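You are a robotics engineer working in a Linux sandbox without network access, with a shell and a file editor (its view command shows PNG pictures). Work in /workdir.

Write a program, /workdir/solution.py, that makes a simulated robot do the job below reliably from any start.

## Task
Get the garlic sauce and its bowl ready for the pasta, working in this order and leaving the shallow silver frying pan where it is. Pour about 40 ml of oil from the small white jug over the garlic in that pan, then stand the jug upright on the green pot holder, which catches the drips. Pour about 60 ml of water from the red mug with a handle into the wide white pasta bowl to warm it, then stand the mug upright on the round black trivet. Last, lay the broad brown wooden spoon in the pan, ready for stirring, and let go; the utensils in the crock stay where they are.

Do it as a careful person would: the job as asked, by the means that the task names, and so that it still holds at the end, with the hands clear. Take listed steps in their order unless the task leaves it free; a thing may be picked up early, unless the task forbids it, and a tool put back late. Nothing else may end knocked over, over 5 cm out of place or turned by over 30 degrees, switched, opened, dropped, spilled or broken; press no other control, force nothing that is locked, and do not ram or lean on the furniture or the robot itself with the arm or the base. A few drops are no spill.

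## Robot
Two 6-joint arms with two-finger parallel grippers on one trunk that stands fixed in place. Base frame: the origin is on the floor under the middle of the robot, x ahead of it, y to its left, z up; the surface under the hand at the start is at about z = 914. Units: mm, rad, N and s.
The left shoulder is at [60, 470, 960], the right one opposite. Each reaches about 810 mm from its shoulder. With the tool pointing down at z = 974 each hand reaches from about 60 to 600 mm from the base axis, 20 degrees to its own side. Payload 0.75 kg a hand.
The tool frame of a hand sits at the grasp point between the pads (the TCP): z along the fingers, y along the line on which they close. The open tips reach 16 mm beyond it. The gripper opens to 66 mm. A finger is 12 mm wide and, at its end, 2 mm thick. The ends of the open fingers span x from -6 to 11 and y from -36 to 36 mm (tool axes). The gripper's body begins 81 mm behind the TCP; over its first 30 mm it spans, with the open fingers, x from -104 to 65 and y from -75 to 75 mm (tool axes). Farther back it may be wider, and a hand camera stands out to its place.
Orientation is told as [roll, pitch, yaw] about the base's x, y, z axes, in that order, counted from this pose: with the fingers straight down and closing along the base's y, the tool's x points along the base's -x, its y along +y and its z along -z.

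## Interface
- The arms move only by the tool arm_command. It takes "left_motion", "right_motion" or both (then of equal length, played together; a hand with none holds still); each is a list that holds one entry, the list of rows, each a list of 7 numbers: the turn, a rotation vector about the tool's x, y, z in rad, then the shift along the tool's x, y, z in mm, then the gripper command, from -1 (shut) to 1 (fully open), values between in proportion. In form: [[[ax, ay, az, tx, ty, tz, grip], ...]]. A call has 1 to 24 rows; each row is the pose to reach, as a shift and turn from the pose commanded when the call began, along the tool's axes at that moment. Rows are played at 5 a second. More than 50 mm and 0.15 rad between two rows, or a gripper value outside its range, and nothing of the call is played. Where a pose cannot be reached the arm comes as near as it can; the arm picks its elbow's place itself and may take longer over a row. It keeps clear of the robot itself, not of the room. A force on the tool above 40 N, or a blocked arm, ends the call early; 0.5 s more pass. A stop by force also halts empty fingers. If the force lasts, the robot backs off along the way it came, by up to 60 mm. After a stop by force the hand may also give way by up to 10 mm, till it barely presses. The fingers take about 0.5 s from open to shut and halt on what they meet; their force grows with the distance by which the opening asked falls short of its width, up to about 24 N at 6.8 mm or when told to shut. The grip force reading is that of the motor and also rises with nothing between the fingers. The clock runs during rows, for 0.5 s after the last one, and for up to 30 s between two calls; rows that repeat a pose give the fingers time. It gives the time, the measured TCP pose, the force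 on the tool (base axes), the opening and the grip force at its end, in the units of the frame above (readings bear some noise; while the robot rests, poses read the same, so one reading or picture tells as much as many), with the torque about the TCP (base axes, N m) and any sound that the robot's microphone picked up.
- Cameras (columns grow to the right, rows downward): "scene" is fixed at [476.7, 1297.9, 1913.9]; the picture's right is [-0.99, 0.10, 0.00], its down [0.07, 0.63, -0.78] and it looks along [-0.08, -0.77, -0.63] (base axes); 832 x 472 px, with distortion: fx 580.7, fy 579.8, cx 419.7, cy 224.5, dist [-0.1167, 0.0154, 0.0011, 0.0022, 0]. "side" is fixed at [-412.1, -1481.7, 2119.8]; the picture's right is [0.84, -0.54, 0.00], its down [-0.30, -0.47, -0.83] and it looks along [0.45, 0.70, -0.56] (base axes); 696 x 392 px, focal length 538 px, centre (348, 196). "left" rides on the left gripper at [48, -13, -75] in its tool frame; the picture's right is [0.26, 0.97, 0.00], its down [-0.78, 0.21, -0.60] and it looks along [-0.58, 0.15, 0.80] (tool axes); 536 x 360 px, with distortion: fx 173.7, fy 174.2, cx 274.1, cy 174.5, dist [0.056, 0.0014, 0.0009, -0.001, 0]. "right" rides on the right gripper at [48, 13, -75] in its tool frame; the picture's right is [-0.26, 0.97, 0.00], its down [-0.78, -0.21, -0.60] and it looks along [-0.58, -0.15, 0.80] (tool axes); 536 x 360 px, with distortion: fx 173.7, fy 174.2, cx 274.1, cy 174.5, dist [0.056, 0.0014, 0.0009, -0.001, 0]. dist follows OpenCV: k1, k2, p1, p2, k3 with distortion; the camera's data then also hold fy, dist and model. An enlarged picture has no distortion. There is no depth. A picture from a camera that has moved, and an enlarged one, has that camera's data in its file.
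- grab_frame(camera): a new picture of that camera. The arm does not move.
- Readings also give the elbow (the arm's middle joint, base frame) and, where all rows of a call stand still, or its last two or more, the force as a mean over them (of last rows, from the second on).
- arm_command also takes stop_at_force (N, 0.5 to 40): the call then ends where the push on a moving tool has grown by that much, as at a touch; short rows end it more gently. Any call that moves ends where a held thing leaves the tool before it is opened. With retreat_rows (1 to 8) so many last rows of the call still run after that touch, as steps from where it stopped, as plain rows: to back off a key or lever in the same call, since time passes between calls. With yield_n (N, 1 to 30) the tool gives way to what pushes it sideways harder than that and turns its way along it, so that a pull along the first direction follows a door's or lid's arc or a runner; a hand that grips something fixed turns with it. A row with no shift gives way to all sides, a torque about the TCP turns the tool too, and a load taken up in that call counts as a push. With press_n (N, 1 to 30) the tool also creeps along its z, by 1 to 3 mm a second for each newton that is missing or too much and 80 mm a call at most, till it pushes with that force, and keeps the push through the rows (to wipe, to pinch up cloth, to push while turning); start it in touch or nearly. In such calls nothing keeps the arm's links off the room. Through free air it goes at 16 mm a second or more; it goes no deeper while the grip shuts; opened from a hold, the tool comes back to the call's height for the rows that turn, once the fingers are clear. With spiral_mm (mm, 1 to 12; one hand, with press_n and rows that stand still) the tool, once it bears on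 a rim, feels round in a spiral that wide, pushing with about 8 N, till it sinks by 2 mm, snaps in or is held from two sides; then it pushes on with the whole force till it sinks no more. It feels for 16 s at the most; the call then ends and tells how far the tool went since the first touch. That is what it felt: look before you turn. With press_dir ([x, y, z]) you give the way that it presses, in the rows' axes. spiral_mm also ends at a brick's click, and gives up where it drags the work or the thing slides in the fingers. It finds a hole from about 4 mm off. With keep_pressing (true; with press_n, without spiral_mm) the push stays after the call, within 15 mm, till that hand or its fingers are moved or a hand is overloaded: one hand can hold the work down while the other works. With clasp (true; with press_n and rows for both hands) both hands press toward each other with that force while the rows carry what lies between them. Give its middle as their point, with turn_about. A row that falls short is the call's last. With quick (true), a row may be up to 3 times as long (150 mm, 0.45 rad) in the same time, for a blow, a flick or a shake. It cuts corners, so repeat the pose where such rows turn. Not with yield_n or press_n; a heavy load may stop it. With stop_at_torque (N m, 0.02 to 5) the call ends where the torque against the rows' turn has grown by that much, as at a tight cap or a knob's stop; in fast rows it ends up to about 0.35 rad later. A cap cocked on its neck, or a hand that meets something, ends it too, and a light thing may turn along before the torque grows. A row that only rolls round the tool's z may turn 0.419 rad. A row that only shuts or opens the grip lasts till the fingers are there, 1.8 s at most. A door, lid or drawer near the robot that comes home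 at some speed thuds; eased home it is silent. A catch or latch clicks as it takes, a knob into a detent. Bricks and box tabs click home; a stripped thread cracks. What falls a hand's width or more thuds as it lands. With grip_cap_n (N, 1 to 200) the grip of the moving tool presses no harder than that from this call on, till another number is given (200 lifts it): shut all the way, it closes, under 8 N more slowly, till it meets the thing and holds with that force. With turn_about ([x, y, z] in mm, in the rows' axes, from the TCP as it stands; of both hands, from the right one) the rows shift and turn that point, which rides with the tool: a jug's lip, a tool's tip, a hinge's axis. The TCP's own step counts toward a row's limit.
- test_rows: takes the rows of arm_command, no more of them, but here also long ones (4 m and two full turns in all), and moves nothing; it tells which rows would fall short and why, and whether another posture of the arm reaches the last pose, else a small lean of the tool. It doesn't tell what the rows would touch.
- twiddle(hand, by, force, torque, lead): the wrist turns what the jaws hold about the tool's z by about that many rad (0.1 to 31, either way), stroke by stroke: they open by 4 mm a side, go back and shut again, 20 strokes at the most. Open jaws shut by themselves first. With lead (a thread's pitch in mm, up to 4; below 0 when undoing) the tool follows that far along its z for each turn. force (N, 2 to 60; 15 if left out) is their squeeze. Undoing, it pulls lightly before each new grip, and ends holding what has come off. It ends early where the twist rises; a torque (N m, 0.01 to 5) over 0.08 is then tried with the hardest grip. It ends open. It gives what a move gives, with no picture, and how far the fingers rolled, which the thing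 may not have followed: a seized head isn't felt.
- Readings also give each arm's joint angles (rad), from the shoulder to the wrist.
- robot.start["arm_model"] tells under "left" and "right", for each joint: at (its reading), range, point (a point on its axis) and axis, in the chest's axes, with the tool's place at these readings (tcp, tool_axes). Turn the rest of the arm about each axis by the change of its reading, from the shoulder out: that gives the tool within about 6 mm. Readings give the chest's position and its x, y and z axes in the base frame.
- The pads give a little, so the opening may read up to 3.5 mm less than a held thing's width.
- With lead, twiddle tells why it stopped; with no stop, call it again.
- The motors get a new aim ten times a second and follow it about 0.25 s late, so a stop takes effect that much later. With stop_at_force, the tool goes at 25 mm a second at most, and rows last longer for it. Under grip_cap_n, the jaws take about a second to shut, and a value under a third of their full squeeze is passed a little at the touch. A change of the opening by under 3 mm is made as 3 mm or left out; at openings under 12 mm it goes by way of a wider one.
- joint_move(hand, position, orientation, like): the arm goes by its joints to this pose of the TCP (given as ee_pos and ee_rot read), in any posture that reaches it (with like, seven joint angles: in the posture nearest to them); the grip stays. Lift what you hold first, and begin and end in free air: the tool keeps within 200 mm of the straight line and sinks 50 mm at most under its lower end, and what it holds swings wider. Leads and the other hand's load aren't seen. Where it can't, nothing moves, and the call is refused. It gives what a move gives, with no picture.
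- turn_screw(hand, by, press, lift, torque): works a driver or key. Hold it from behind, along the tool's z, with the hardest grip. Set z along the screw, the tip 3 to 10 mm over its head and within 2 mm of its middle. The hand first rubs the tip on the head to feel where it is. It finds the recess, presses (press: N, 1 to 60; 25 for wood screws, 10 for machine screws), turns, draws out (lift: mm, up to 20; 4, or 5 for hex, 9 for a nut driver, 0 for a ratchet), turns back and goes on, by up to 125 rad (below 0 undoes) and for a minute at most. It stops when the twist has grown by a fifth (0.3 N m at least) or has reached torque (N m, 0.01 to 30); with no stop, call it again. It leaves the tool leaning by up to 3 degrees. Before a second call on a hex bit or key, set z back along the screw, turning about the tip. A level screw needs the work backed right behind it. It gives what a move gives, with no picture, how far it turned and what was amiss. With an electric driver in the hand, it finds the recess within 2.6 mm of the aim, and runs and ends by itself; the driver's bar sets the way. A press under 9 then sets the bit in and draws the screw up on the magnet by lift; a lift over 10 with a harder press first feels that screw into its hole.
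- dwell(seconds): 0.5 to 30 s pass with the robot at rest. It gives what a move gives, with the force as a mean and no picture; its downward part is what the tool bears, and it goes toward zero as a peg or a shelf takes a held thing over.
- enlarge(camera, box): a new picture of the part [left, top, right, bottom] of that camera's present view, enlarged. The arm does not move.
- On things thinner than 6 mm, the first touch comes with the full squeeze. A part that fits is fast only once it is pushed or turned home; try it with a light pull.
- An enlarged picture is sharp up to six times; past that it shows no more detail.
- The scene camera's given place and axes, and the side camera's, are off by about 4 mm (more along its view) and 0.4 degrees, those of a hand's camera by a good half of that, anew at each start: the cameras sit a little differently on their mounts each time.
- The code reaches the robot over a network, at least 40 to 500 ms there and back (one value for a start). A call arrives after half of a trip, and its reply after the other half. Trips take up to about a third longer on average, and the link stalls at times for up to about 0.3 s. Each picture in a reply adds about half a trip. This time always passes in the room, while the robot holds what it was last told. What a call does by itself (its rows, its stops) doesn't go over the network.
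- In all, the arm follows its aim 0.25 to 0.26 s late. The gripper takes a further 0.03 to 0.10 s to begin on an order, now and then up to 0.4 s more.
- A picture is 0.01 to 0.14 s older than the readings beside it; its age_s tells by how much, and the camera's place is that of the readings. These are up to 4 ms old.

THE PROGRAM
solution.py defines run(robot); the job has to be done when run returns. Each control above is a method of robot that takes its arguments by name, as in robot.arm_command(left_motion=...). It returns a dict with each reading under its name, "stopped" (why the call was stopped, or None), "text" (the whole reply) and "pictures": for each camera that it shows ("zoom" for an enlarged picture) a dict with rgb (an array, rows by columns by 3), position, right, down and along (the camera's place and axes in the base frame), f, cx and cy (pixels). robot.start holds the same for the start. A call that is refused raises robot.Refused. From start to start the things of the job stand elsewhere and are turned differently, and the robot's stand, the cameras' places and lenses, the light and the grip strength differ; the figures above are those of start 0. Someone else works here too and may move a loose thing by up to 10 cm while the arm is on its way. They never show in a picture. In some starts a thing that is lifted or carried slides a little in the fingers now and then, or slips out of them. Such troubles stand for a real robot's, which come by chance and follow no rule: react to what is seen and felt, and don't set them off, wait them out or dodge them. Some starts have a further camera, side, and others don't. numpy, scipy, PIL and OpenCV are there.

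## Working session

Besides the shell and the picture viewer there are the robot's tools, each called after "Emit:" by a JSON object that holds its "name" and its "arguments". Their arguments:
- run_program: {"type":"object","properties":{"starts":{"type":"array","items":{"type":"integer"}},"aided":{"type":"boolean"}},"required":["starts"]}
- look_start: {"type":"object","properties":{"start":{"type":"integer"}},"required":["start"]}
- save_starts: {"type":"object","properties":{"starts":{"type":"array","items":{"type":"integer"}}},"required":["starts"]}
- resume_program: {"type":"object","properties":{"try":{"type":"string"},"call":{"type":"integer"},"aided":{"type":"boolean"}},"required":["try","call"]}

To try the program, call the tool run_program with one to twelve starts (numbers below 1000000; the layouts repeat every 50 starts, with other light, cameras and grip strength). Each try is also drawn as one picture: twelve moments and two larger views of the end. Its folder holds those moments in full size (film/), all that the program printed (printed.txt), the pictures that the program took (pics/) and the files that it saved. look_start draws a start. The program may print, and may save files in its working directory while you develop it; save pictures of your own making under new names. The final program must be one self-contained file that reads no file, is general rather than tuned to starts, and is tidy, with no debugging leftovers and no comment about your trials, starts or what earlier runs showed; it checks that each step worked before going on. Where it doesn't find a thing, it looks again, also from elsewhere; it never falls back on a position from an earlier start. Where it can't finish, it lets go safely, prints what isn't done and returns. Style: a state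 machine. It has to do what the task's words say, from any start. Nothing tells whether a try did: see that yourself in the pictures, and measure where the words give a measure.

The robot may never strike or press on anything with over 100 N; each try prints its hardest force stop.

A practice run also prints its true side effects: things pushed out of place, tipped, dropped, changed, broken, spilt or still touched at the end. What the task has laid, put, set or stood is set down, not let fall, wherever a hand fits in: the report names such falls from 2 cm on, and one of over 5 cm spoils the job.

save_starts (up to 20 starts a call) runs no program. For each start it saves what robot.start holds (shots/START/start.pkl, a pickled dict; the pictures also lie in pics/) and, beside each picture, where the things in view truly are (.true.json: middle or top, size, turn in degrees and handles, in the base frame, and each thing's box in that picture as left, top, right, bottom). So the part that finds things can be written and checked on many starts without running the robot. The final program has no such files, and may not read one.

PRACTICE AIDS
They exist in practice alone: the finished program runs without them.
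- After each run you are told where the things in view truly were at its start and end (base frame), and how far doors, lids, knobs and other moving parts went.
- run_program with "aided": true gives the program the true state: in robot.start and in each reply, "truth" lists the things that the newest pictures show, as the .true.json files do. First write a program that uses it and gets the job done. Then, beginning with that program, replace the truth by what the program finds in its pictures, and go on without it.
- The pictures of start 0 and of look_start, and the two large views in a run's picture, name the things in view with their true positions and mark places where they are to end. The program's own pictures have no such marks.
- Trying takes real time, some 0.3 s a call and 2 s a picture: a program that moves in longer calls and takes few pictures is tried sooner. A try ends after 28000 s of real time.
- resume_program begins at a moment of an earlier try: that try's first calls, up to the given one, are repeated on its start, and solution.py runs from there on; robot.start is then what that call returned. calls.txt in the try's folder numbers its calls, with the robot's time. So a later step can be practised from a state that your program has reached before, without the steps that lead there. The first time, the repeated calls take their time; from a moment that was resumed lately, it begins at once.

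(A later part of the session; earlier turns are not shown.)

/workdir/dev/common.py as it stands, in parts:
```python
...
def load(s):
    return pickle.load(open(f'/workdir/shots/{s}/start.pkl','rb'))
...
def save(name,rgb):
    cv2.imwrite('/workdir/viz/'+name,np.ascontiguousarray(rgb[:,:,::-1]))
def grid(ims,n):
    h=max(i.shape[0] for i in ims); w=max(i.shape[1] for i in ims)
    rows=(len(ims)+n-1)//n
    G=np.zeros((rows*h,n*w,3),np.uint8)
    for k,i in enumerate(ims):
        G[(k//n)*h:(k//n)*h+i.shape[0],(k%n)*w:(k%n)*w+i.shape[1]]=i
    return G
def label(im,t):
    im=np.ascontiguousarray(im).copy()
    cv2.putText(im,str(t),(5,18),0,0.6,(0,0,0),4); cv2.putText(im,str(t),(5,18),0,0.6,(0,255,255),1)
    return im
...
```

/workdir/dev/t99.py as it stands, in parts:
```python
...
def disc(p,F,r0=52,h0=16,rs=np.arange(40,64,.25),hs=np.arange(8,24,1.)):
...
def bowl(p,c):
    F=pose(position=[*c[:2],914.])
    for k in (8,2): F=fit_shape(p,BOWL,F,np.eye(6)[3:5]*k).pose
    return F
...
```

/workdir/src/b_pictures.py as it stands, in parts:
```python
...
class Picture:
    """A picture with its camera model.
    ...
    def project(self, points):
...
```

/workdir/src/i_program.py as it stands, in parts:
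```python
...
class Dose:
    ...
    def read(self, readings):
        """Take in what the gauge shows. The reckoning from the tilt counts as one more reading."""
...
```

Emit:
{"name": "run_program", "arguments": {"starts": [40,41,42,43,44,45,46,47,48,49]}}

```text
start 40: the program ran to its end; ended at 686 s after 536 calls; force stops 0; side effects: none; picture: runs/064_start40/film.png
truly, at the start (base frame, mm): milk jug middle [404.0, 150.0, 964.0], turned -25.0 degrees; frying pan middle [479.0, -192.0, 978.0], turned -118.0 degrees; pot holder middle [427.0, 337.0, 920.0], turned -174.0 degrees; mug middle [588.0, 163.0, 961.0], turned 177.0 degrees; pasta bowl middle [448.0, 593.0, 936.0], turned 1.0 degrees; trivet middle [660.0, 330.0, 923.0], turned -90.0 degrees; wooden spoon middle [638.0, -494.0, 943.0], turned -90.0 degrees; burner grate middle [522.0, -538.0, 922.0], turned -90.0 degrees; front right burner knob middle [353.0, -519.0, 838.0], turned to 0.0 degrees (shut 0.0, open 165.0); back right burner knob middle [353.0, -619.0, 838.0], turned to 0.0 degrees (shut 0.0, open 165.0); oven knob middle [353.0, -317.0, 838.0], turned to 0.0 degrees (shut 0.0, open 265.0); back left burner knob middle [353.0, -15.0, 838.0], turned to 0.0 degrees (shut 0.0, open 165.0)
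truly, at the end (base frame, mm): milk jug middle [424.0, 364.0, 974.0], turned 75.0 degrees; frying pan middle [479.0, -192.0, 978.0], turned -118.0 degrees; pot holder middle [427.0, 337.0, 920.0], turned -174.0 degrees; mug middle [606.0, 339.0, 979.0], turned 160.0 degrees; pasta bowl middle [448.0, 593.0, 936.0], turned 1.0 degrees; trivet middle [660.0, 330.0, 923.0], turned -90.0 degrees; wooden spoon middle [563.0, -43.0, 972.0], turned 60.0 degrees
truly, parts that move: front right burner knob turns from 0 (shut) to 165 (open) degrees: 0 at the start, 0 to 0 on the way, 0 at the end; back right burner knob turns from 0 (shut) to 165 (open) degrees: 0 at the start, 0 to 0 on the way, 0 at the end; oven knob turns from 0 (shut) to 265 (open) degrees: 0 at the start, 0 to 0 on the way, 0 at the end; back left burner knob turns from 0 (shut) to 165 (open) degrees: 0 at the start, 0 to 0 on the way, 0 at the end; front left burner knob turns from 0 (shut) to 165 (open) degrees: 0 at the start, 0 to 0 on the way, 0 at the end; top drawer slides from 0 (shut) to 575 (open) mm: 0 at the start, 0 to 0 on the way, 0 at the end; second drawer slides from 0 (shut) to 575 (open) mm: 0 at the start, 0 to 0 on the way, 0 at the end
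About 41 ml of oil were poured into the pan.
TAKE: the left arm stopped in row 10 (left hand): the held thing left the tool; the commanded pose is now the measured one
About 63 ml of water were poured into the bowl.

start 41: the program ran to its end; ended at 413 s after 356 calls; force stops 0; side effects: none; picture: runs/064_start41/film.png
truly, at the start (base frame, mm): milk jug middle [350.0, 182.0, 964.0], turned -90.0 degrees; frying pan middle [379.0, -142.0, 978.0], turned -118.0 degrees; pot holder middle [360.0, 380.0, 920.0], turned -90.0 degrees; mug middle [474.0, 229.0, 961.0], turned -5.0 degrees; pasta bowl middle [377.0, 672.0, 936.0], turned 162.0 degrees; trivet middle [560.0, 380.0, 923.0], turned -90.0 degrees; wooden spoon middle [538.0, -444.0, 943.0], turned -90.0 degrees; burner grate middle [422.0, -488.0, 922.0], turned -90.0 degrees; front right burner knob middle [253.0, -469.0, 838.0], turned to 0.0 degrees (shut 0.0, open 165.0); back right burner knob middle [253.0, -569.0, 838.0], turned to 0.0 degrees (shut 0.0, open 165.0); stock pot lid middle [649.0, -488.0, 1094.0], turned 0.0 degrees; oven knob middle [253.0, -267.0, 838.0], turned to 0.0 degrees (shut 0.0, open 265.0); stock pot middle [649.0, -488.0, 1003.0], turned 0.0 degrees; burner grate middle [646.0, -488.0, 922.0], turned 90.0 degrees
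truly, at the end (base frame, mm): milk jug middle [351.0, 349.0, 975.0], turned -60.0 degrees; frying pan middle [379.0, -142.0, 978.0], turned -118.0 degrees; pot holder middle [360.0, 380.0, 920.0], turned -90.0 degrees; mug middle [564.0, 358.0, 979.0], turned -60.0 degrees; pasta bowl middle [377.0, 672.0, 936.0], turned 162.0 degrees; trivet middle [560.0, 380.0, 923.0], turned -90.0 degrees; wooden spoon middle [422.0, 12.0, 971.0], turned 90.0 degrees; back right burner knob middle [253.0, -569.0, 838.0], turned to 0.0 degrees (shut 0.0, open 165.0); front right burner knob middle [253.0, -469.0, 838.0], turned to 0.0 degrees (shut 0.0, open 165.0)
truly, parts that move: front right burner knob turns from 0 (shut) to 165 (open) degrees: 0 at the start, 0 to 0 on the way, 0 at the end; back right burner knob turns from 0 (shut) to 165 (open) degrees: 0 at the start, 0 to 0 on the way, 0 at the end; oven knob turns from 0 (shut) to 265 (open) degrees: 0 at the start, 0 to 0 on the way, 0 at the end; back left burner knob turns from 0 (shut) to 165 (open) degrees: 0 at the start, 0 to 0 on the way, 0 at the end; front left burner knob turns from 0 (shut) to 165 (open) degrees: 0 at the start, 0 to 0 on the way, 0 at the end; top drawer slides from 0 (shut) to 575 (open) mm: 0 at the start, 0 to 0 on the way, 0 at the end; second drawer slides from 0 (shut) to 575 (open) mm: 0 at the start, 0 to 0 on the way, 0 at the end
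About 41 ml of oil were poured into the pan.
About 58 ml of water were poured into the bowl.

start 42: the program ran to its end; ended at 421 s after 323 calls; force stops 0; side effects: none; picture: runs/064_start42/film.png
truly, at the start (base frame, mm): milk jug middle [364.0, 139.0, 964.0], turned 174.0 degrees; frying pan middle [429.0, -192.0, 978.0], turned -118.0 degrees; pot holder middle [410.0, 330.0, 920.0], turned -90.0 degrees; mug middle [550.0, 157.0, 961.0], turned 108.0 degrees; pasta bowl middle [440.0, 550.0, 936.0], turned -90.0 degrees; trivet middle [610.0, 330.0, 923.0], turned -90.0 degrees; wooden spoon middle [588.0, -494.0, 943.0], turned -90.0 degrees; burner grate middle [472.0, -538.0, 922.0], turned -90.0 degrees; front right burner knob middle [303.0, -519.0, 838.0], turned to 0.0 degrees (shut 0.0, open 165.0); back right burner knob middle [303.0, -619.0, 838.0], turned to 0.0 degrees (shut 0.0, open 165.0); oven knob middle [303.0, -317.0, 838.0], turned to 0.0 degrees (shut 0.0, open 265.0); back left burner knob middle [303.0, -15.0, 838.0], turned to 0.0 degrees (shut 0.0, open 165.0); stock pot lid middle [699.0, -538.0, 1094.0], turned 0.0 degrees; burner grate middle [472.0, -100.0, 922.0], turned -90.0 degrees; front left burner knob middle [303.0, -115.0, 838.0], turned to 0.0 degrees (shut 0.0, open 165.0); stock pot middle [699.0, -538.0, 1003.0], turned 0.0 degrees
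truly, at the end (base frame, mm): milk jug middle [412.0, 318.0, 975.0], turned -45.0 degrees; frying pan middle [429.0, -192.0, 978.0], turned -118.0 degrees; pot holder middle [411.0, 329.0, 920.0], turned -90.0 degrees; mug middle [583.0, 353.0, 979.0], turned 118.0 degrees; pasta bowl middle [440.0, 550.0, 936.0], turned -90.0 degrees; trivet middle [610.0, 330.0, 923.0], turned -90.0 degrees; wooden spoon middle [480.0, -42.0, 971.0], turned 90.0 degrees; back right burner knob middle [303.0, -619.0, 838.0], turned to 0.0 degrees (shut 0.0, open 165.0); front right burner knob middle [303.0, -519.0, 838.0], turned to 0.0 degrees (shut 0.0, open 165.0)
truly, parts that move: front right burner knob turns from 0 (shut) to 165 (open) degrees: 0 at the start, 0 to 0 on the way, 0 at the end; back right burner knob turns from 0 (shut) to 165 (open) degrees: 0 at the start, 0 to 0 on the way, 0 at the end; oven knob turns from 0 (shut) to 265 (open) degrees: 0 at the start, 0 to 0 on the way, 0 at the end; back left burner knob turns from 0 (shut) to 165 (open) degrees: 0 at the start, 0 to 0 on the way, 0 at the end; front left burner knob turns from 0 (shut) to 165 (open) degrees: 0 at the start, 0 to 0 on the way, 0 at the end; hood light knob turns from 0 (shut) to 90 (open) degrees: 90 at the start, 90 to 90 on the way, 90 at the end; top drawer slides from 0 (shut) to 575 (open) mm: 0 at the start, 0 to 0 on the way, 0 at the end; second drawer slides from 0 (shut) to 575 (open) mm: 0 at the start, 0 to 0 on the way, 0 at the end
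About 39 ml of oil were poured into the pan.
About 59 ml of water were poured into the bowl.

start 43: the program ran to its end; ended at 535 s after 409 calls; force stops 0; side effects: none; picture: runs/064_start43/film.png
truly, at the start (base frame, mm): milk jug middle [461.0, 156.0, 964.0], turned 75.0 degrees; frying pan middle [479.0, -192.0, 978.0], turned -118.0 degrees; pot holder middle [460.0, 330.0, 920.0], turned -90.0 degrees; mug middle [608.0, 164.0, 961.0], turned -86.0 degrees; pasta bowl middle [500.0, 597.0, 936.0], turned -89.0 degrees; trivet middle [660.0, 330.0, 923.0], turned -90.0 degrees; wooden spoon middle [638.0, -494.0, 943.0], turned -90.0 degrees; burner grate middle [522.0, -538.0, 922.0], turned -90.0 degrees; front right burner knob middle [353.0, -519.0, 838.0], turned to 0.0 degrees (shut 0.0, open 165.0); back right burner knob middle [353.0, -619.0, 838.0], turned to 0.0 degrees (shut 0.0, open 165.0); oven knob middle [353.0, -317.0, 838.0], turned to 0.0 degrees (shut 0.0, open 265.0); back left burner knob middle [353.0, -15.0, 838.0], turned to 0.0 degrees (shut 0.0, open 165.0)
truly, at the end (base frame, mm): milk jug middle [447.0, 350.0, 974.0], turned 90.0 degrees; frying pan middle [479.0, -192.0, 978.0], turned -118.0 degrees; pot holder middle [461.0, 329.0, 920.0], turned -90.0 degrees; mug middle [633.0, 330.0, 979.0], turned -72.0 degrees; pasta bowl middle [500.0, 597.0, 936.0], turned -89.0 degrees; trivet middle [660.0, 330.0, 923.0], turned -90.0 degrees; wooden spoon middle [553.0, -35.0, 972.0], turned 61.0 degrees
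truly, parts that move: front right burner knob turns from 0 (shut) to 165 (open) degrees: 0 at the start, 0 to 0 on the way, 0 at the end; back right burner knob turns from 0 (shut) to 165 (open) degrees: 0 at the start, 0 to 0 on the way, 0 at the end; oven knob turns from 0 (shut) to 265 (open) degrees: 0 at the start, 0 to 0 on the way, 0 at the end; back left burner knob turns from 0 (shut) to 165 (open) degrees: 0 at the start, 0 to 0 on the way, 0 at the end; front left burner knob turns from 0 (shut) to 165 (open) degrees: 0 at the start, 0 to 0 on the way, 0 at the end; top drawer slides from 0 (shut) to 575 (open) mm: 0 at the start, 0 to 0 on the way, 0 at the end; second drawer slides from 0 (shut) to 575 (open) mm: 0 at the start, 0 to 0 on the way, 0 at the end
About 42 ml of oil were poured into the pan.
About 60 ml of water were poured into the bowl.

start 44: the program ran to its end; ended at 539 s after 313 calls; force stops 0; side effects: none; picture: runs/064_start44/film.png
truly, at the start (base frame, mm): milk jug middle [350.0, 132.0, 964.0], turned -90.0 degrees; frying pan middle [379.0, -192.0, 978.0], turned -118.0 degrees; pot holder middle [360.0, 330.0, 920.0], turned -90.0 degrees; mug middle [528.0, 158.0, 961.0], turned -31.0 degrees; pasta bowl middle [390.0, 550.0, 936.0], turned -90.0 degrees; trivet middle [560.0, 330.0, 923.0], turned -90.0 degrees; wooden spoon middle [538.0, -494.0, 943.0], turned -90.0 degrees; burner grate middle [422.0, -538.0, 922.0], turned -90.0 degrees; front right burner knob middle [253.0, -519.0, 838.0], turned to 0.0 degrees (shut 0.0, open 165.0); back right burner knob middle [253.0, -619.0, 838.0], turned to 0.0 degrees (shut 0.0, open 165.0); oven knob middle [253.0, -317.0, 838.0], turned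 to 0.0 degrees (shut 0.0, open 265.0); stock pot lid middle [649.0, -538.0, 1094.0], turned 0.0 degrees; stock pot middle [649.0, -538.0, 1003.0], turned 0.0 degrees; back left burner knob middle [253.0, -15.0, 838.0], turned to 0.0 degrees (shut 0.0, open 165.0); burner grate middle [422.0, -100.0, 922.0], turned -90.0 degrees; burner grate middle [646.0, -538.0, 922.0], turned 90.0 degrees
truly, at the end (base frame, mm): milk jug middle [351.0, 303.0, 975.0], turned -60.0 degrees; frying pan middle [379.0, -192.0, 978.0], turned -118.0 degrees; pot holder middle [361.0, 329.0, 920.0], turned -90.0 degrees; mug middle [569.0, 316.0, 979.0], turned -46.0 degrees; pasta bowl middle [390.0, 550.0, 936.0], turned -90.0 degrees; trivet middle [560.0, 330.0, 923.0], turned -90.0 degrees; wooden spoon middle [401.0, -40.0, 971.0], turned 105.0 degrees
truly, parts that move: front right burner knob turns from 0 (shut) to 165 (open) degrees: 0 at the start, 0 to 0 on the way, 0 at the end; back right burner knob turns from 0 (shut) to 165 (open) degrees: 0 at the start, 0 to 0 on the way, 0 at the end; oven knob turns from 0 (shut) to 265 (open) degrees: 0 at the start, 0 to 0 on the way, 0 at the end; back left burner knob turns from 0 (shut) to 165 (open) degrees: 0 at the start, 0 to 0 on the way, 0 at the end; front left burner knob turns from 0 (shut) to 165 (open) degrees: 0 at the start, 0 to 0 on the way, 0 at the end
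About 40 ml of oil were poured into the pan.
About 62 ml of water were poured into the bowl.

start 45: the program ran to its end; ended at 364 s after 328 calls; force stops 0; side effects: none; picture: runs/064_start45/film.png
truly, at the start (base frame, mm): milk jug middle [353.0, 153.0, 964.0], turned 178.0 degrees; frying pan middle [429.0, -192.0, 978.0], turned -118.0 degrees; pot holder middle [410.0, 330.0, 920.0], turned -90.0 degrees; mug middle [596.0, 178.0, 961.0], turned 172.0 degrees; pasta bowl middle [432.0, 609.0, 936.0], turned -88.0 degrees; trivet middle [610.0, 330.0, 923.0], turned -90.0 degrees; wooden spoon middle [588.0, -494.0, 943.0], turned -90.0 degrees; burner grate middle [472.0, -538.0, 922.0], turned -90.0 degrees; front right burner knob middle [303.0, -519.0, 838.0], turned to 0.0 degrees (shut 0.0, open 165.0); oven knob middle [303.0, -317.0, 838.0], turned to 0.0 degrees (shut 0.0, open 265.0); back right burner knob middle [303.0, -619.0, 838.0], turned to 0.0 degrees (shut 0.0, open 165.0); stock pot lid middle [699.0, -538.0, 1094.0], turned 0.0 degrees; back left burner knob middle [303.0, -15.0, 838.0], turned to 0.0 degrees (shut 0.0, open 165.0); stock pot middle [699.0, -538.0, 1003.0], turned 0.0 degrees; burner grate middle [472.0, -100.0, 922.0], turned -90.0 degrees
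truly, at the end (base frame, mm): milk jug middle [408.0, 317.0, 975.0], turned -46.0 degrees; frying pan middle [429.0, -192.0, 978.0], turned -118.0 degrees; pot holder middle [411.0, 329.0, 920.0], turned -90.0 degrees; mug middle [594.0, 316.0, 979.0], turned -150.0 degrees; pasta bowl middle [432.0, 609.0, 936.0], turned -88.0 degrees; trivet middle [610.0, 330.0, 923.0], turned -90.0 degrees; wooden spoon middle [476.0, -39.0, 971.0], turned 90.0 degrees; back right burner knob middle [303.0, -619.0, 838.0], turned to 0.0 degrees (shut 0.0, open 165.0); front right burner knob middle [303.0, -519.0, 838.0], turned to 0.0 degrees (shut 0.0, open 165.0)
truly, parts that move: front right burner knob turns from 0 (shut) to 165 (open) degrees: 0 at the start, 0 to 0 on the way, 0 at the end; oven knob turns from 0 (shut) to 265 (open) degrees: 0 at the start, 0 to 0 on the way, 0 at the end; back right burner knob turns from 0 (shut) to 165 (open) degrees: 0 at the start, 0 to 0 on the way, 0 at the end; back left burner knob turns from 0 (shut) to 165 (open) degrees: 0 at the start, 0 to 0 on the way, 0 at the end; hood light knob turns from 0 (shut) to 90 (open) degrees: 90 at the start, 90 to 90 on the way, 90 at the end; front left burner knob turns from 0 (shut) to 165 (open) degrees: 0 at the start, 0 to 0 on the way, 0 at the end; top drawer slides from 0 (shut) to 575 (open) mm: 0 at the start, 0 to 0 on the way, 0 at the end; second drawer slides from 0 (shut) to 575 (open) mm: 0 at the start, 0 to 0 on the way, 0 at the end
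About 38 ml of oil were poured into the pan.
About 59 ml of water were poured into the bowl.

start 46: the program ran to its end; ended at 403 s after 334 calls; force stops 0; side effects: none; picture: runs/064_start46/film.png
truly, at the start (base frame, mm): milk jug middle [407.0, 204.0, 964.0], turned -180.0 degrees; frying pan middle [429.0, -142.0, 978.0], turned -118.0 degrees; pot holder middle [410.0, 380.0, 920.0], turned -90.0 degrees; mug middle [592.0, 221.0, 961.0], turned -1.0 degrees; pasta bowl middle [440.0, 600.0, 936.0], turned -90.0 degrees; trivet middle [610.0, 380.0, 923.0], turned -90.0 degrees; wooden spoon middle [588.0, -444.0, 943.0], turned -90.0 degrees; burner grate middle [472.0, -488.0, 922.0], turned -90.0 degrees; front right burner knob middle [303.0, -469.0, 838.0], turned to 0.0 degrees (shut 0.0, open 165.0); back right burner knob middle [303.0, -569.0, 838.0], turned to 0.0 degrees (shut 0.0, open 165.0); oven knob middle [303.0, -267.0, 838.0], turned to 0.0 degrees (shut 0.0, open 265.0); back left burner knob middle [303.0, 35.0, 838.0], turned to 0.0 degrees (shut 0.0, open 165.0); stock pot lid middle [699.0, -488.0, 1094.0], turned 0.0 degrees; burner grate middle [472.0, -50.0, 922.0], turned -90.0 degrees; stock pot middle [699.0, -488.0, 1003.0], turned 0.0 degrees; front left burner knob middle [303.0, -65.0, 838.0], turned to 0.0 degrees (shut 0.0, open 165.0)
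truly, at the end (base frame, mm): milk jug middle [417.0, 385.0, 974.0], turned 15.0 degrees; frying pan middle [429.0, -142.0, 978.0], turned -118.0 degrees; pot holder middle [410.0, 380.0, 920.0], turned -90.0 degrees; mug middle [611.0, 388.0, 979.0], turned 14.0 degrees; pasta bowl middle [440.0, 600.0, 936.0], turned -90.0 degrees; trivet middle [610.0, 380.0, 923.0], turned -90.0 degrees; wooden spoon middle [452.0, 11.0, 971.0], turned 105.0 degrees
truly, parts that move: front right burner knob turns from 0 (shut) to 165 (open) degrees: 0 at the start, 0 to 0 on the way, 0 at the end; back right burner knob turns from 0 (shut) to 165 (open) degrees: 0 at the start, 0 to 0 on the way, 0 at the end; oven knob turns from 0 (shut) to 265 (open) degrees: 0 at the start, 0 to 0 on the way, 0 at the end; back left burner knob turns from 0 (shut) to 165 (open) degrees: 0 at the start, 0 to 0 on the way, 0 at the end; front left burner knob turns from 0 (shut) to 165 (open) degrees: 0 at the start, 0 to 0 on the way, 0 at the end
About 39 ml of oil were poured into the pan.
About 65 ml of water were poured into the bowl.

start 47: the program ran to its end; ended at 401 s after 325 calls; force stops 0; side effects: none; picture: runs/064_start47/film.png
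truly, at the start (base frame, mm): milk jug middle [409.0, 156.0, 964.0], turned -112.0 degrees; frying pan middle [429.0, -192.0, 978.0], turned -118.0 degrees; pot holder middle [410.0, 330.0, 920.0], turned -90.0 degrees; mug middle [547.0, 170.0, 961.0], turned -172.0 degrees; pasta bowl middle [422.0, 621.0, 936.0], turned -103.0 degrees; trivet middle [610.0, 330.0, 923.0], turned -90.0 degrees; wooden spoon middle [588.0, -494.0, 943.0], turned -90.0 degrees; burner grate middle [472.0, -538.0, 922.0], turned -90.0 degrees; front right burner knob middle [303.0, -519.0, 838.0], turned to 0.0 degrees (shut 0.0, open 165.0); back right burner knob middle [303.0, -619.0, 838.0], turned to 0.0 degrees (shut 0.0, open 165.0); oven knob middle [303.0, -317.0, 838.0], turned to 0.0 degrees (shut 0.0, open 265.0); back left burner knob middle [303.0, -15.0, 838.0], turned to 0.0 degrees (shut 0.0, open 165.0); stock pot lid middle [699.0, -538.0, 1094.0], turned 0.0 degrees; burner grate middle [472.0, -100.0, 922.0], turned -90.0 degrees; stock pot middle [699.0, -538.0, 1003.0], turned 0.0 degrees
truly, at the end (base frame, mm): milk jug middle [410.0, 312.0, 975.0], turned -45.0 degrees; frying pan middle [429.0, -192.0, 978.0], turned -118.0 degrees; pot holder middle [412.0, 329.0, 920.0], turned -90.0 degrees; mug middle [591.0, 329.0, 979.0], turned 179.0 degrees; pasta bowl middle [422.0, 621.0, 936.0], turned -103.0 degrees; trivet middle [610.0, 330.0, 923.0], turned -90.0 degrees; wooden spoon middle [483.0, -30.0, 972.0], turned 91.0 degrees; back right burner knob middle [303.0, -619.0, 838.0], turned to 0.0 degrees (shut 0.0, open 165.0); front right burner knob middle [303.0, -519.0, 838.0], turned to 0.0 degrees (shut 0.0, open 165.0)
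truly, parts that move: front right burner knob turns from 0 (shut) to 165 (open) degrees: 0 at the start, 0 to 0 on the way, 0 at the end; back right burner knob turns from 0 (shut) to 165 (open) degrees: 0 at the start, 0 to 0 on the way, 0 at the end; oven knob turns from 0 (shut) to 265 (open) degrees: 0 at the start, 0 to 0 on the way, 0 at the end; back left burner knob turns from 0 (shut) to 165 (open) degrees: 0 at the start, 0 to 0 on the way, 0 at the end; front left burner knob turns from 0 (shut) to 165 (open) degrees: 0 at the start, 0 to 0 on the way, 0 at the end; top drawer slides from 0 (shut) to 575 (open) mm: 0 at the start, 0 to 0 on the way, 0 at the end; second drawer slides from 0 (shut) to 575 (open) mm: 0 at the start, 0 to 0 on the way, 0 at the end
About 40 ml of oil were poured into the pan.
About 60 ml of water were poured into the bowl.

start 48: the program ran to its end; ended at 466 s after 399 calls; force stops 0; side effects: none; picture: runs/064_start48/film.png
truly, at the start (base frame, mm): milk jug middle [405.0, 150.0, 964.0], turned -161.0 degrees; frying pan middle [429.0, -192.0, 978.0], turned -118.0 degrees; pot holder middle [410.0, 330.0, 920.0], turned -90.0 degrees; mug middle [545.0, 152.0, 961.0], turned -176.0 degrees; pasta bowl middle [443.0, 566.0, 936.0], turned 171.0 degrees; trivet middle [610.0, 330.0, 923.0], turned -90.0 degrees; wooden spoon middle [588.0, -494.0, 943.0], turned -90.0 degrees; burner grate middle [472.0, -538.0, 922.0], turned -90.0 degrees; front right burner knob middle [303.0, -519.0, 838.0], turned to 0.0 degrees (shut 0.0, open 165.0); back right burner knob middle [303.0, -619.0, 838.0], turned to 0.0 degrees (shut 0.0, open 165.0); oven knob middle [303.0, -317.0, 838.0],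 turned to 0.0 degrees (shut 0.0, open 265.0); stock pot lid middle [699.0, -538.0, 1094.0], turned 0.0 degrees; back left burner knob middle [303.0, -15.0, 838.0], turned to 0.0 degrees (shut 0.0, open 165.0); stock pot middle [699.0, -538.0, 1003.0], turned 0.0 degrees
truly, at the end (base frame, mm): milk jug middle [412.0, 312.0, 975.0], turned -45.0 degrees; frying pan middle [429.0, -192.0, 978.0], turned -118.0 degrees; pot holder middle [410.0, 330.0, 920.0], turned -90.0 degrees; mug middle [594.0, 319.0, 979.0], turned -150.0 degrees; pasta bowl middle [443.0, 566.0, 936.0], turned 171.0 degrees; trivet middle [610.0, 330.0, 923.0], turned -90.0 degrees; wooden spoon middle [456.0, -38.0, 971.0], turned 106.0 degrees
truly, parts that move: front right burner knob turns from 0 (shut) to 165 (open) degrees: 0 at the start, 0 to 0 on the way, 0 at the end; back right burner knob turns from 0 (shut) to 165 (open) degrees: 0 at the start, 0 to 0 on the way, 0 at the end; oven knob turns from 0 (shut) to 265 (open) degrees: 0 at the start, 0 to 0 on the way, 0 at the end; back left burner knob turns from 0 (shut) to 165 (open) degrees: 0 at the start, 0 to 0 on the way, 0 at the end; front left burner knob turns from 0 (shut) to 165 (open) degrees: 0 at the start, 0 to 0 on the way, 0 at the end; top drawer slides from 0 (shut) to 575 (open) mm: 0 at the start, 0 to 0 on the way, 0 at the end
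PLACE: the jug is not where it was
About 39 ml of oil were poured into the pan.
About 60 ml of water were poured into the bowl.

start 49: the program ran to its end; ended at 535 s after 324 calls; force stops 0; side effects: none; picture: runs/064_start49/film.png
truly, at the start (base frame, mm): milk jug middle [321.0, 152.0, 964.0], turned -12.0 degrees; frying pan middle [379.0, -192.0, 978.0], turned -118.0 degrees; pot holder middle [360.0, 330.0, 920.0], turned -90.0 degrees; mug middle [531.0, 169.0, 961.0], turned -174.0 degrees; pasta bowl middle [382.0, 676.0, 936.0], turned 173.0 degrees; trivet middle [560.0, 330.0, 923.0], turned -90.0 degrees; wooden spoon middle [538.0, -494.0, 943.0], turned -90.0 degrees; burner grate middle [422.0, -538.0, 922.0], turned -90.0 degrees; front right burner knob middle [253.0, -519.0, 838.0], turned to 0.0 degrees (shut 0.0, open 165.0); back right burner knob middle [253.0, -619.0, 838.0], turned to 0.0 degrees (shut 0.0, open 165.0); oven knob middle [253.0, -317.0, 838.0], turned to 0.0 degrees (shut 0.0, open 265.0); stock pot lid middle [649.0, -538.0, 1094.0], turned 0.0 degrees; stock pot middle [649.0, -538.0, 1003.0], turned 0.0 degrees; back left burner knob middle [253.0, -15.0, 838.0], turned to 0.0 degrees (shut 0.0, open 165.0); burner grate middle [422.0, -100.0, 922.0], turned -90.0 degrees; burner grate middle [646.0, -538.0, 922.0], turned 90.0 degrees
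truly, at the end (base frame, mm): milk jug middle [360.0, 314.0, 975.0], turned -45.0 degrees; frying pan middle [379.0, -192.0, 978.0], turned -118.0 degrees; pot holder middle [360.0, 329.0, 920.0], turned -90.0 degrees; mug middle [547.0, 345.0, 979.0], turned 135.0 degrees; pasta bowl middle [382.0, 676.0, 936.0], turned 173.0 degrees; trivet middle [560.0, 330.0, 923.0], turned -90.0 degrees; wooden spoon middle [399.0, -32.0, 972.0], turned 105.0 degrees
truly, parts that move: front right burner knob turns from 0 (shut) to 165 (open) degrees: 0 at the start, 0 to 0 on the way, 0 at the end; back right burner knob turns from 0 (shut) to 165 (open) degrees: 0 at the start, 0 to 0 on the way, 0 at the end; oven knob turns from 0 (shut) to 265 (open) degrees: 0 at the start, 0 to 0 on the way, 0 at the end; back left burner knob turns from 0 (shut) to 165 (open) degrees: 0 at the start, 0 to 0 on the way, 0 at the end; front left burner knob turns from 0 (shut) to 165 (open) degrees: 0 at the start, 0 to 0 on the way, 0 at the end
About 40 ml of oil were poured into the pan.
About 59 ml of water were poured into the bowl.
```

View /workdir/runs/064_start40/film.png

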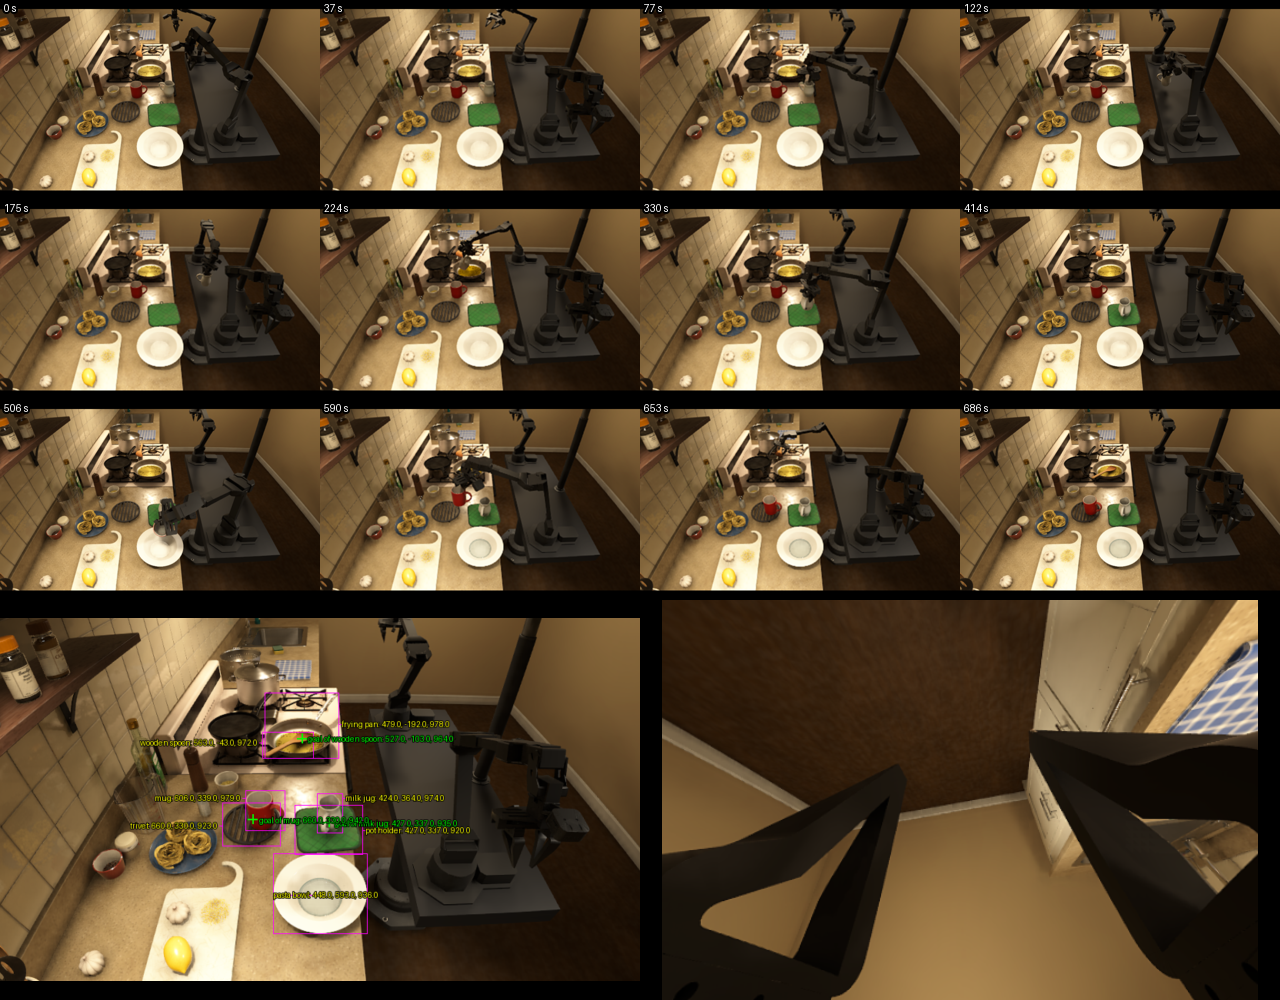

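View /workdir/runs/064_start48/film.png

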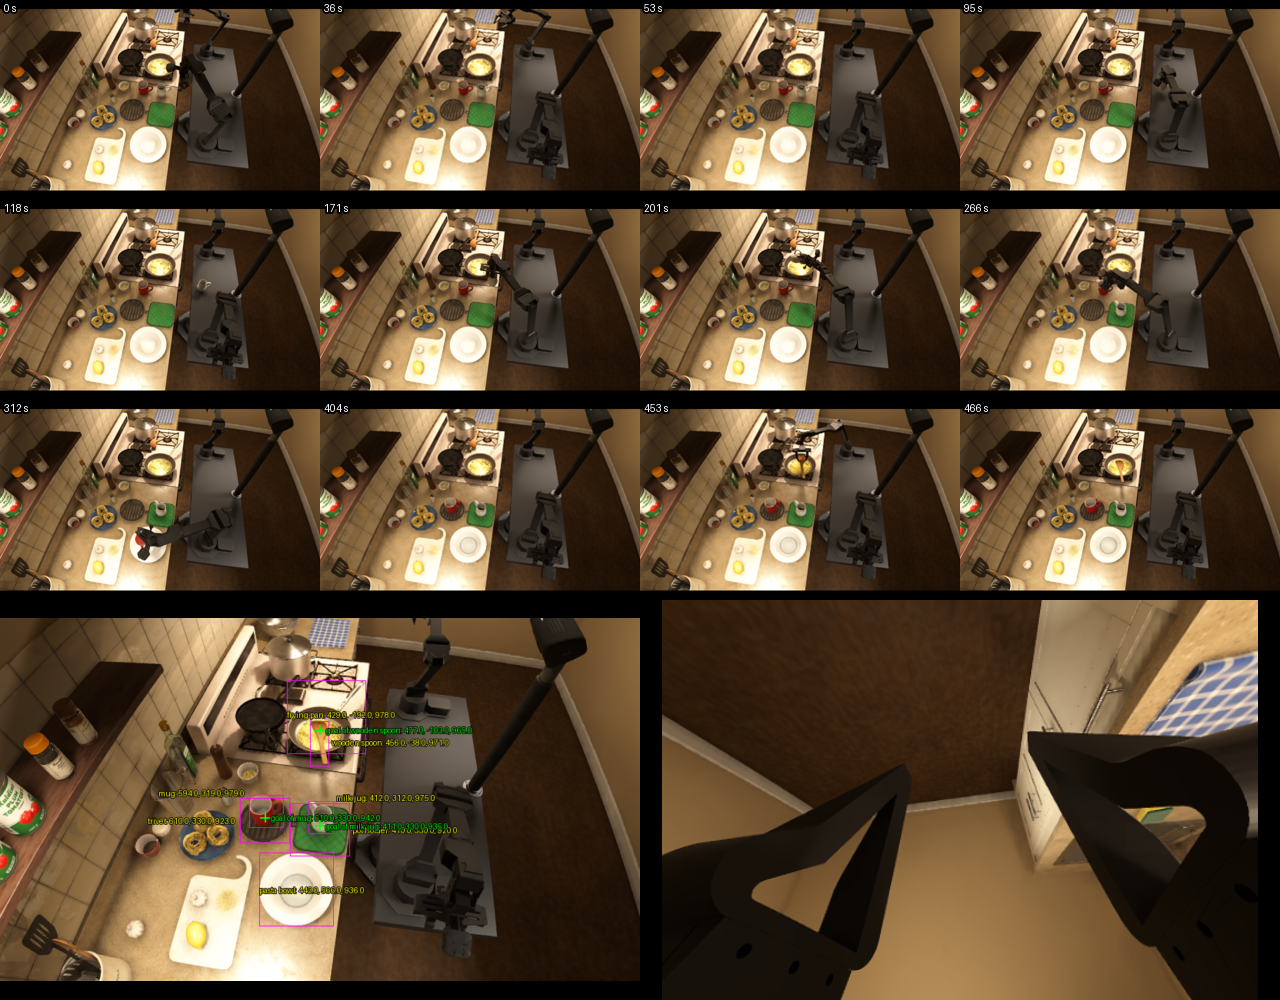

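```bash
cd /workdir; ls runs/064_start40 runs/064_start40/film; ls runs/064_start40/pics | wc -l; ls dev; grep -n "left the tool" runs/064_start40/calls.txt | cut -c1-200
```

```text
runs/064_start40:
calls.txt
film
film.png
pics
printed.txt
solution.py

runs/064_start40/film:
00_0s.png
01_37s.png
02_77s.png
03_122s.png
04_175s.png
05_224s.png
06_330s.png
07_414s.png
08_506s.png
09_590s.png
10_653s.png
11_686s.png
592
bowls.pkl
chk.py
circ.py
common.py
e1.py
e10.py
e11.py
e12.py
e13.py
e14.py
e14a.py
e15.py
e16.py
e17.py
e18.py
e19.py
e2.py
e20.py
e21.py
e22.py
e23.py
e24.py
e25.py
e26.py
e3.py
e4.py
e5.py
e6.py
e7.py
e8.py
e9.py
final.sh
fit0.py
fr.pkl
fr.py
gz.py
herr.pkl
herr.py
herr2.py
hook.py
jugfit.pkl
jugviews.pkl
lev.py
lib.py
lib0.py
manh.py
mk.sh
mugfixed.pkl
muglooks.pkl
mv.py
nn.sh
none.py
o0.pkl
o0.txt
o1.pkl
o1.txt
o102_0.pkl
o102_1.pkl
o104_0_n1_mug.pkl
o104_0_n_jug.pkl
o104_0_n_mug.pkl
o104_1_n1_mug.pkl
o104_1_n_jug.pkl
o104_1_n_mug.pkl
o52a.txt
o52b.txt
o56.pkl
o91_0.pkl
o91_1.pkl
o94_0.pkl
o94_1.pkl
p1.py
p2.py
p3.py
refine.py
refine2.py
seqs.pkl
shape.py
shape2.py
spoonviews.pkl
ss.sh
st.py
sub.py
sum6.sh
t1.py
t10.py
t100.py
t101.py
t102.py
t103.py
t104.py
t105.py
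t106.py
t107.py
t11.py
t12.py
t13.py
t14.py
t15.py
t16.py
t17.py
t18.py
t19.py
t2.py
t20.py
t21.py
t22.py
t23.py
t24.py
t25.py
t26.py
t27.py
t28.py
t29.py
t3.py
t30.py
t31.py
t32.py
t33.py
t34.py
t35.py
t36.py
t37.py
t38.py
t39.py
t4.py
t40.py
t41.py
t42.py
t43.py
t44.py
t45.py
t46.py
t47.py
t48.py
t49.py
t4b.py
t5.py
t50.py
t51.py
t52.py
t53.py
t54.py
t55.py
t56.py
t57.py
t58.py
t6.py
t60.py
t61.py
t62.py
t63.py
t64.py
t65.py
t66.py
t67.py
t68.py
t7.py
t70.py
t71.py
t72.py
t73.py
t8.py
t80.py
t81.py
t82.py
t83.py
t84.py
t85.py
t86.py
t87.py
t88.py
t9.py
t90.py
t91.py
t92.py
t93.py
t94.py
t95.py
t96.py
t97.py
t98.py
t99.py
tmp_012_start1.pkl
tmp_013_start9.pkl
tmp_014_start1.pkl
tmp_014_start14.pkl
tmp_014_start9.pkl
views.pkl
```

```bash
cd /workdir; export OMP_NUM_THREADS=1; head -3 runs/064_start40/calls.txt | cut -c1-300; grep -n -i "left the\|stopped" runs/064_start40/calls.txt | cut -c1-260 | head; grep -l "bowls.pkl" dev/*.py; cat dev/lib.py | head -40; python3 - <<'E'
import glob,json,numpy as np
from PIL import Image,ImageDraw
import sys
sys.path.insert(0,'/workdir')
import solution as S
ims=[]
for s in range(40,50):
    d=f'runs/064_start{s}'
    f=sorted(glob.glob(d+'/film/*.png'))[-1]
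    im=Image.open(f); print(s,im.size)
    j=sorted(glob.glob(d+'/pics/*scene.json'))[0]
    data=json.load(open(j)); print(list(data)[:12]) if s==40 else 0
E
```

```text
1 1.6 s joint_move
2 3.2 s joint_move
3 4.8 s joint_move
dev/t98.py
dev/t99.py
import sys,glob,pickle,time
sys.path.insert(0,'/workdir/dev')
for _f in sorted(glob.glob('/workdir/src/[a-y]_*.py')): exec(compile(open(_f).read(),_f,'exec'))
from common import *
np.set_printoptions(precision=2,suppress=True,linewidth=170)
def axis_of(t,off):
    a=np.radians(t['yaw']); return pose(spin(Z,a),[*(np.array(t['centre'][:2])-off*np.array([np.cos(a),np.sin(a)])),t['foot_top_z'][0]])
def tpose(T,v): return axis_of(T['milk jug'],17) if v is JUG else axis_of(T['mug'],19)
def dots(pic,P,col=(0,255,255),k=1,im=None,gam=.7):
    if im is None: im=cv2.resize((255*(pic.rgb/255.)**gam).astype(np.uint8),None,fx=k,fy=k,interpolation=cv2.INTER_CUBIC)
    for u in pic.project(P):
        if np.abs(u).max()<5000: cv2.circle(im,tuple(np.round(((u+.5)*k-.5)*8).astype(int)),7,col,-1,cv2.LINE_AA,3)
    return im
def show(pic,shape,T,**kw): return dots(pic,visible_outline(pic,shape,T).points,**kw)
def runlog(pat):
    d=sorted(glob.glob('/workdir/runs/'+pat))[-1]; L=pickle.load(open(d+'/log.pkl','rb'))
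    return L
def pic_of(l):
    d=dict(l['pic']); d['rgb']=cv2.imdecode(d['rgb'],1); return Picture(d)
def logtruth(L):
    T={}
    for l in L:
        for t in l['truth'] or []: T.setdefault(t['name'],t)
    return T
S10=[52,55,56,59,60,71,73,74,80,83]
class FakeLink:
    def __init__(s,L): s.L=L; s.cur=None
    def set(s,l): s.cur=l; s.readings=dict(l['read'])
    def picture(s,camera,box=None): return pic_of(s.cur)
def fake_arm(L,side):
    link=FakeLink(L); l=[l for l in L if l['camera']==side and not l['zoom']][0]; link.set(l); d=dict(l['pic']); d['rgb']=cv2.imdecode(d['rgb'],1)
    link.readings['pictures']={side:d}; return Arm(link,side)
def tplaces(T):
    def at(n,yaw=0,d=(0,0,0)): return pose(spin(Z,yaw),[*T[n]['centre'][:2],914])@pose(position=d)
    return {JUG:tpose(T,JUG),MUG:tpose(T,MUG),PAN:at('frying pan',0,(48,89,0)),BOWL:at('pasta bowl'),TRIVET:at('trivet'),HOLDER:at('pot holder',np.radians(T['pot holder']['yaw']),(0,-11,0))}
SH={s.name:s for s in (JUG,MUG,PAN,BOWL,TRIVET,HOLDER,SPOON)}
def lpic(l):
    p=pic_of(l)
    if 'pose' in l:
        p.pose=l['pose']
40 (640, 400)
['position', 'right', 'down', 'along', 'f', 'cx', 'cy', 'fy', 'dist', 'model', 'age_s']
41 (640, 400)
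42 (640, 400)
43 (640, 400)
44 (640, 400)
45 (640, 400)
46 (640, 400)
47 (640, 400)
48 (640, 400)
49 (640, 400)
```

```bash
cd /workdir; export OMP_NUM_THREADS=1; cat dev/t98.py dev/t99.py; ls runs/064_start40/pics | sed -n '1,12p;580,592p'; awk '{print}' runs/064_start40/calls.txt | sed -n '290,380p' | tr '\n' ';'
```

```text
from lib import *
import re,os
# final scene pictures with water in the bowl
W=[]
for d in sorted(glob.glob('/workdir/runs/04[3-9]*')+glob.glob('/workdir/runs/0[5-9]*')):
    if not os.path.exists(d+'/log.pkl'): continue
    N=open(d+'/notes.txt').read()
    if 'POUR mug' not in N: continue
    L=pickle.load(open(d+'/log.pkl','rb')); s=int(d.split('start')[1])%50
    if s>=40: continue
    ds=[l for l in N[N.index('GAUGE mug'):].splitlines() if 'DOSE' in l]; poured=float(ds[-1].split(']')[1].split()[0])
    last=[l for l in L if l['camera']=='scene' and not l['zoom']][-1]; first=[l for l in L if l['camera']=='scene' and not l['zoom']][0]
    W.append(dict(name=d[14:],poured=poured,last=last,first=first,centre=truth(s)['pasta bowl']['centre']))
pickle.dump(W,open('bowls.pkl','wb')); ims=[]
for w in W[-24:]:
    p=pic_of(w['last']); u=p.project(np.array([*w['centre'][:2],930.])).astype(int)
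    ims.append(label(cv2.resize(p.rgb[u[1]-50:u[1]+44,u[0]-62:u[0]+62],None,fx=1.7,fy=1.7,interpolation=cv2.INTER_CUBIC),'%s %.0f'%(w['name'][9:],w['poured'])))
save('a.png',grid(ims,6)); print(len(W))
from lib import *
def disc(p,F,r0=52,h0=16,rs=np.arange(40,64,.25),hs=np.arange(8,24,1.)):
    a=around(120); g=np.log(cv2.GaussianBlur(p.rgb.astype(np.float32),(0,0),.6)[...,0]+12)
    def val(r,h,d=(0,0)): return p.sample(g,p.project(apply(F,polar(r,a,h)+[*d,0]))[None])[0]
    def score(r,h,d=(0,0)): return np.mean(np.tanh((val(r+1.5,h,d)-val(r-1.5,h,d))/.05))
    S=np.array([[score(r,h) for r in rs] for h in hs]); i,j=np.unravel_index(S.argmax(),S.shape)
    from scipy.optimize import minimize
    def sc(x): return -np.mean(val(x[0]+1.5,x[1],(x[2],x[3]))-val(x[0]-1.5,x[1],(x[2],x[3])))
    x0=np.array([rs[j],hs[i],0,0]); R=minimize(lambda x:sc([x[0],hs[i],x[1],x[2]]),[rs[j],0,0],method='Nelder-Mead',options=dict(initial_simplex=np.array([rs[j],0,0])+np.vstack([np.zeros(3),np.eye(3)*.7]),xatol=.02))
    return R.x[0],hs[i],R.x[1:],-R.fun
def bowl(p,c):
    F=pose(position=[*c[:2],914.])
    for k in (8,2): F=fit_shape(p,BOWL,F,np.eye(6)[3:5]*k).pose
    return F
if __name__=='__main__':
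  W=pickle.load(open('bowls.pkl','rb')); R=[]
  for w in W:
    p=pic_of(w['last']); F=bowl(p,w['centre']); r,h,d,s=disc(p,F); R.append((w['poured'],r,h,s,w['name']))
  for x in sorted(R,key=lambda x:x[1]): print('%5.1f r %.2f h %2.0f s %.2f %s'%x)
000_left.json
000_left.png
000_right.json
000_right.png
000_scene.json
000_scene.png
000_side.json
000_side.png
004_left.json
004_left.png
007_left.json
007_left.png
561_right.png
562_scene.json
562_scene.png
563_side.json
563_side.png
564_right.json
564_right.png
569_zoom.json
569_zoom.png
572_scene.json
572_scene.png
573_side.json
573_side.png
290 404.0 s grab_frame;291 404.3 s enlarge;292 404.4 s enlarge;293 407.2 s arm_command;294 409.8 s arm_command;295 409.8 s enlarge;296 412.5 s joint_move;297 414.4 s joint_move;298 414.5 s grab_frame;299 414.6 s grab_frame;300 420.1 s joint_move;301 421.9 s joint_move;302 422.0 s enlarge;303 423.9 s arm_command;304 426.2 s arm_command;305 427.2 s arm_command;306 428.2 s arm_command;307 429.2 s arm_command;308 429.3 s enlarge;309 430.6 s arm_command;310 431.5 s arm_command;311 432.5 s arm_command;312 433.5 s arm_command;313 433.6 s enlarge;314 435.6 s arm_command;315 436.6 s arm_command;316 437.6 s arm_command;317 438.6 s arm_command;318 438.6 s enlarge;319 440.8 s arm_command;320 440.8 s grab_frame;321 441.1 s enlarge;322 441.2 s enlarge;323 445.1 s arm_command;324 447.9 s arm_command;325 449.7 s joint_move;326 451.6 s joint_move;327 451.7 s grab_frame;328 451.8 s grab_frame;329 454.2 s enlarge;330 454.8 s enlarge;331 458.2 s joint_move;332 460.1 s joint_move;333 460.1 s enlarge;334 462.6 s arm_command;335 465.0 s arm_command;336 466.0 s arm_command;337 467.0 s arm_command;338 468.0 s arm_command;339 468.0 s enlarge;340 470.4 s arm_command;341 471.4 s arm_command;342 472.4 s arm_command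;343 473.3 s arm_command;344 473.4 s enlarge;345 474.6 s arm_command;346 474.7 s enlarge;347 476.9 s arm_command;348 476.9 s grab_frame;349 477.2 s enlarge;350 477.3 s enlarge;351 482.4 s arm_command;352 482.4 s grab_frame;353 482.7 s enlarge;354 482.8 s enlarge;355 489.5 s arm_command;356 494.1 s arm_command;357 494.2 s grab_frame;358 494.4 s enlarge;359 494.5 s enlarge;360 495.4 s grab_frame;361 495.5 s grab_frame;362 495.6 s grab_frame;363 498.1 s arm_command;364 498.2 s grab_frame;365 498.4 s enlarge;366 498.5 s enlarge;367 499.2 s enlarge;368 501.3 s arm_command;369 501.4 s grab_frame;370 501.6 s enlarge;371 501.7 s enlarge;372 502.5 s enlarge;373 504.4 s arm_command;374 504.5 s grab_frame;375 504.8 s enlarge;376 504.9 s enlarge;377 505.7 s enlarge;378 505.9 s grab_frame;379 506.0 s grab_frame;380 506.1 s grab_frame;
```

```bash
cd /workdir/dev; export OMP_NUM_THREADS=1; cat > t108.py <<'E'
from t99 import *
import json,re
def P(f):
    d=json.load(open(f[:-4]+'.json')); d['rgb']=cv2.imread(f)[...,::-1].copy(); return Picture(d)
B={40:(448,593),41:(377,672),42:(440,550),43:(500,597),44:(390,550),45:(432,609),46:(440,600),47:(422,621),48:(443,566),49:(382,676)}
ims=[]
for s,c in B.items():
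    d=f'/workdir/runs/064_start{s}'
    p=P(sorted(glob.glob(d+'/pics/*scene.png'))[-1])
    F=bowl(p,c); r,h,dd,sc=disc(p,F)
    print(s,'disc r %.1f h %.0f s %.2f'%(r,h,sc),re.findall(r'About (\d+)',open(d+'/printed.txt').read()))
    u=p.project(np.array([(x,y,930.) for x in (270,720) for y in (-260,c[1]+130)])); a,b=np.clip([u.min(0)-[0,15],u.max(0)],0,p.size).astype(int)
    ims.append(label(cv2.resize(p.rgb[a[1]:b[1],a[0]:b[0]],(320,440),interpolation=cv2.INTER_CUBIC),str(s)))
save('a.png',grid(ims,5))
E
python3 t108.py; python3 t99.py | awk 'NR%3==0'; ls ../runs/064_start40/pics | grep png | awk -F_ '$1>=335 && $1<=365' | tr '\n' ' '
```

```text
40 disc r 56.3 h 16 s 0.17 ['41', '63']
41 disc r 55.4 h 15 s 0.13 ['41', '58']
42 disc r 56.1 h 14 s 0.09 ['39', '59']
43 disc r 55.7 h 12 s 0.14 ['42', '60']
44 disc r 56.1 h 16 s 0.14 ['40', '62']
45 disc r 55.3 h 13 s 0.15 ['38', '59']
46 disc r 56.4 h 17 s 0.13 ['39', '65']
47 disc r 55.4 h 13 s 0.09 ['40', '60']
48 disc r 55.8 h 14 s 0.12 ['39', '60']
49 disc r 55.8 h 13 s 0.12 ['40', '59']
 63.5 r 53.49 h 14 s 0.00 051_start11
 62.4 r 54.44 h  8 s 0.01 051_start7
 61.0 r 54.67 h 23 s 0.00 051_start3
 69.5 r 55.17 h  8 s 0.09 053_start108
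 61.8 r 55.39 h 12 s 0.11 057_start123
 59.2 r 55.60 h 13 s 0.09 057_start122
 60.5 r 55.66 h 15 s 0.15 052_start2
 60.4 r 55.88 h 15 s 0.04 057_start120
 61.7 r 55.98 h 15 s 0.14 048_start2
 61.5 r 56.03 h  8 s 0.09 043_start3
 68.2 r 56.14 h 14 s 0.09 053_start110
 67.0 r 56.23 h 12 s 0.08 052_start34
 70.2 r 56.39 h 13 s 0.11 046_start24
 61.2 r 57.06 h 10 s 0.01 051_start5
335_zoom.png 341_zoom.png 346_zoom.png 352_zoom.png 354_left.png 355_zoom.png 356_zoom.png 361_scene.png 362_side.png 363_zoom.png 364_zoom.png 
```

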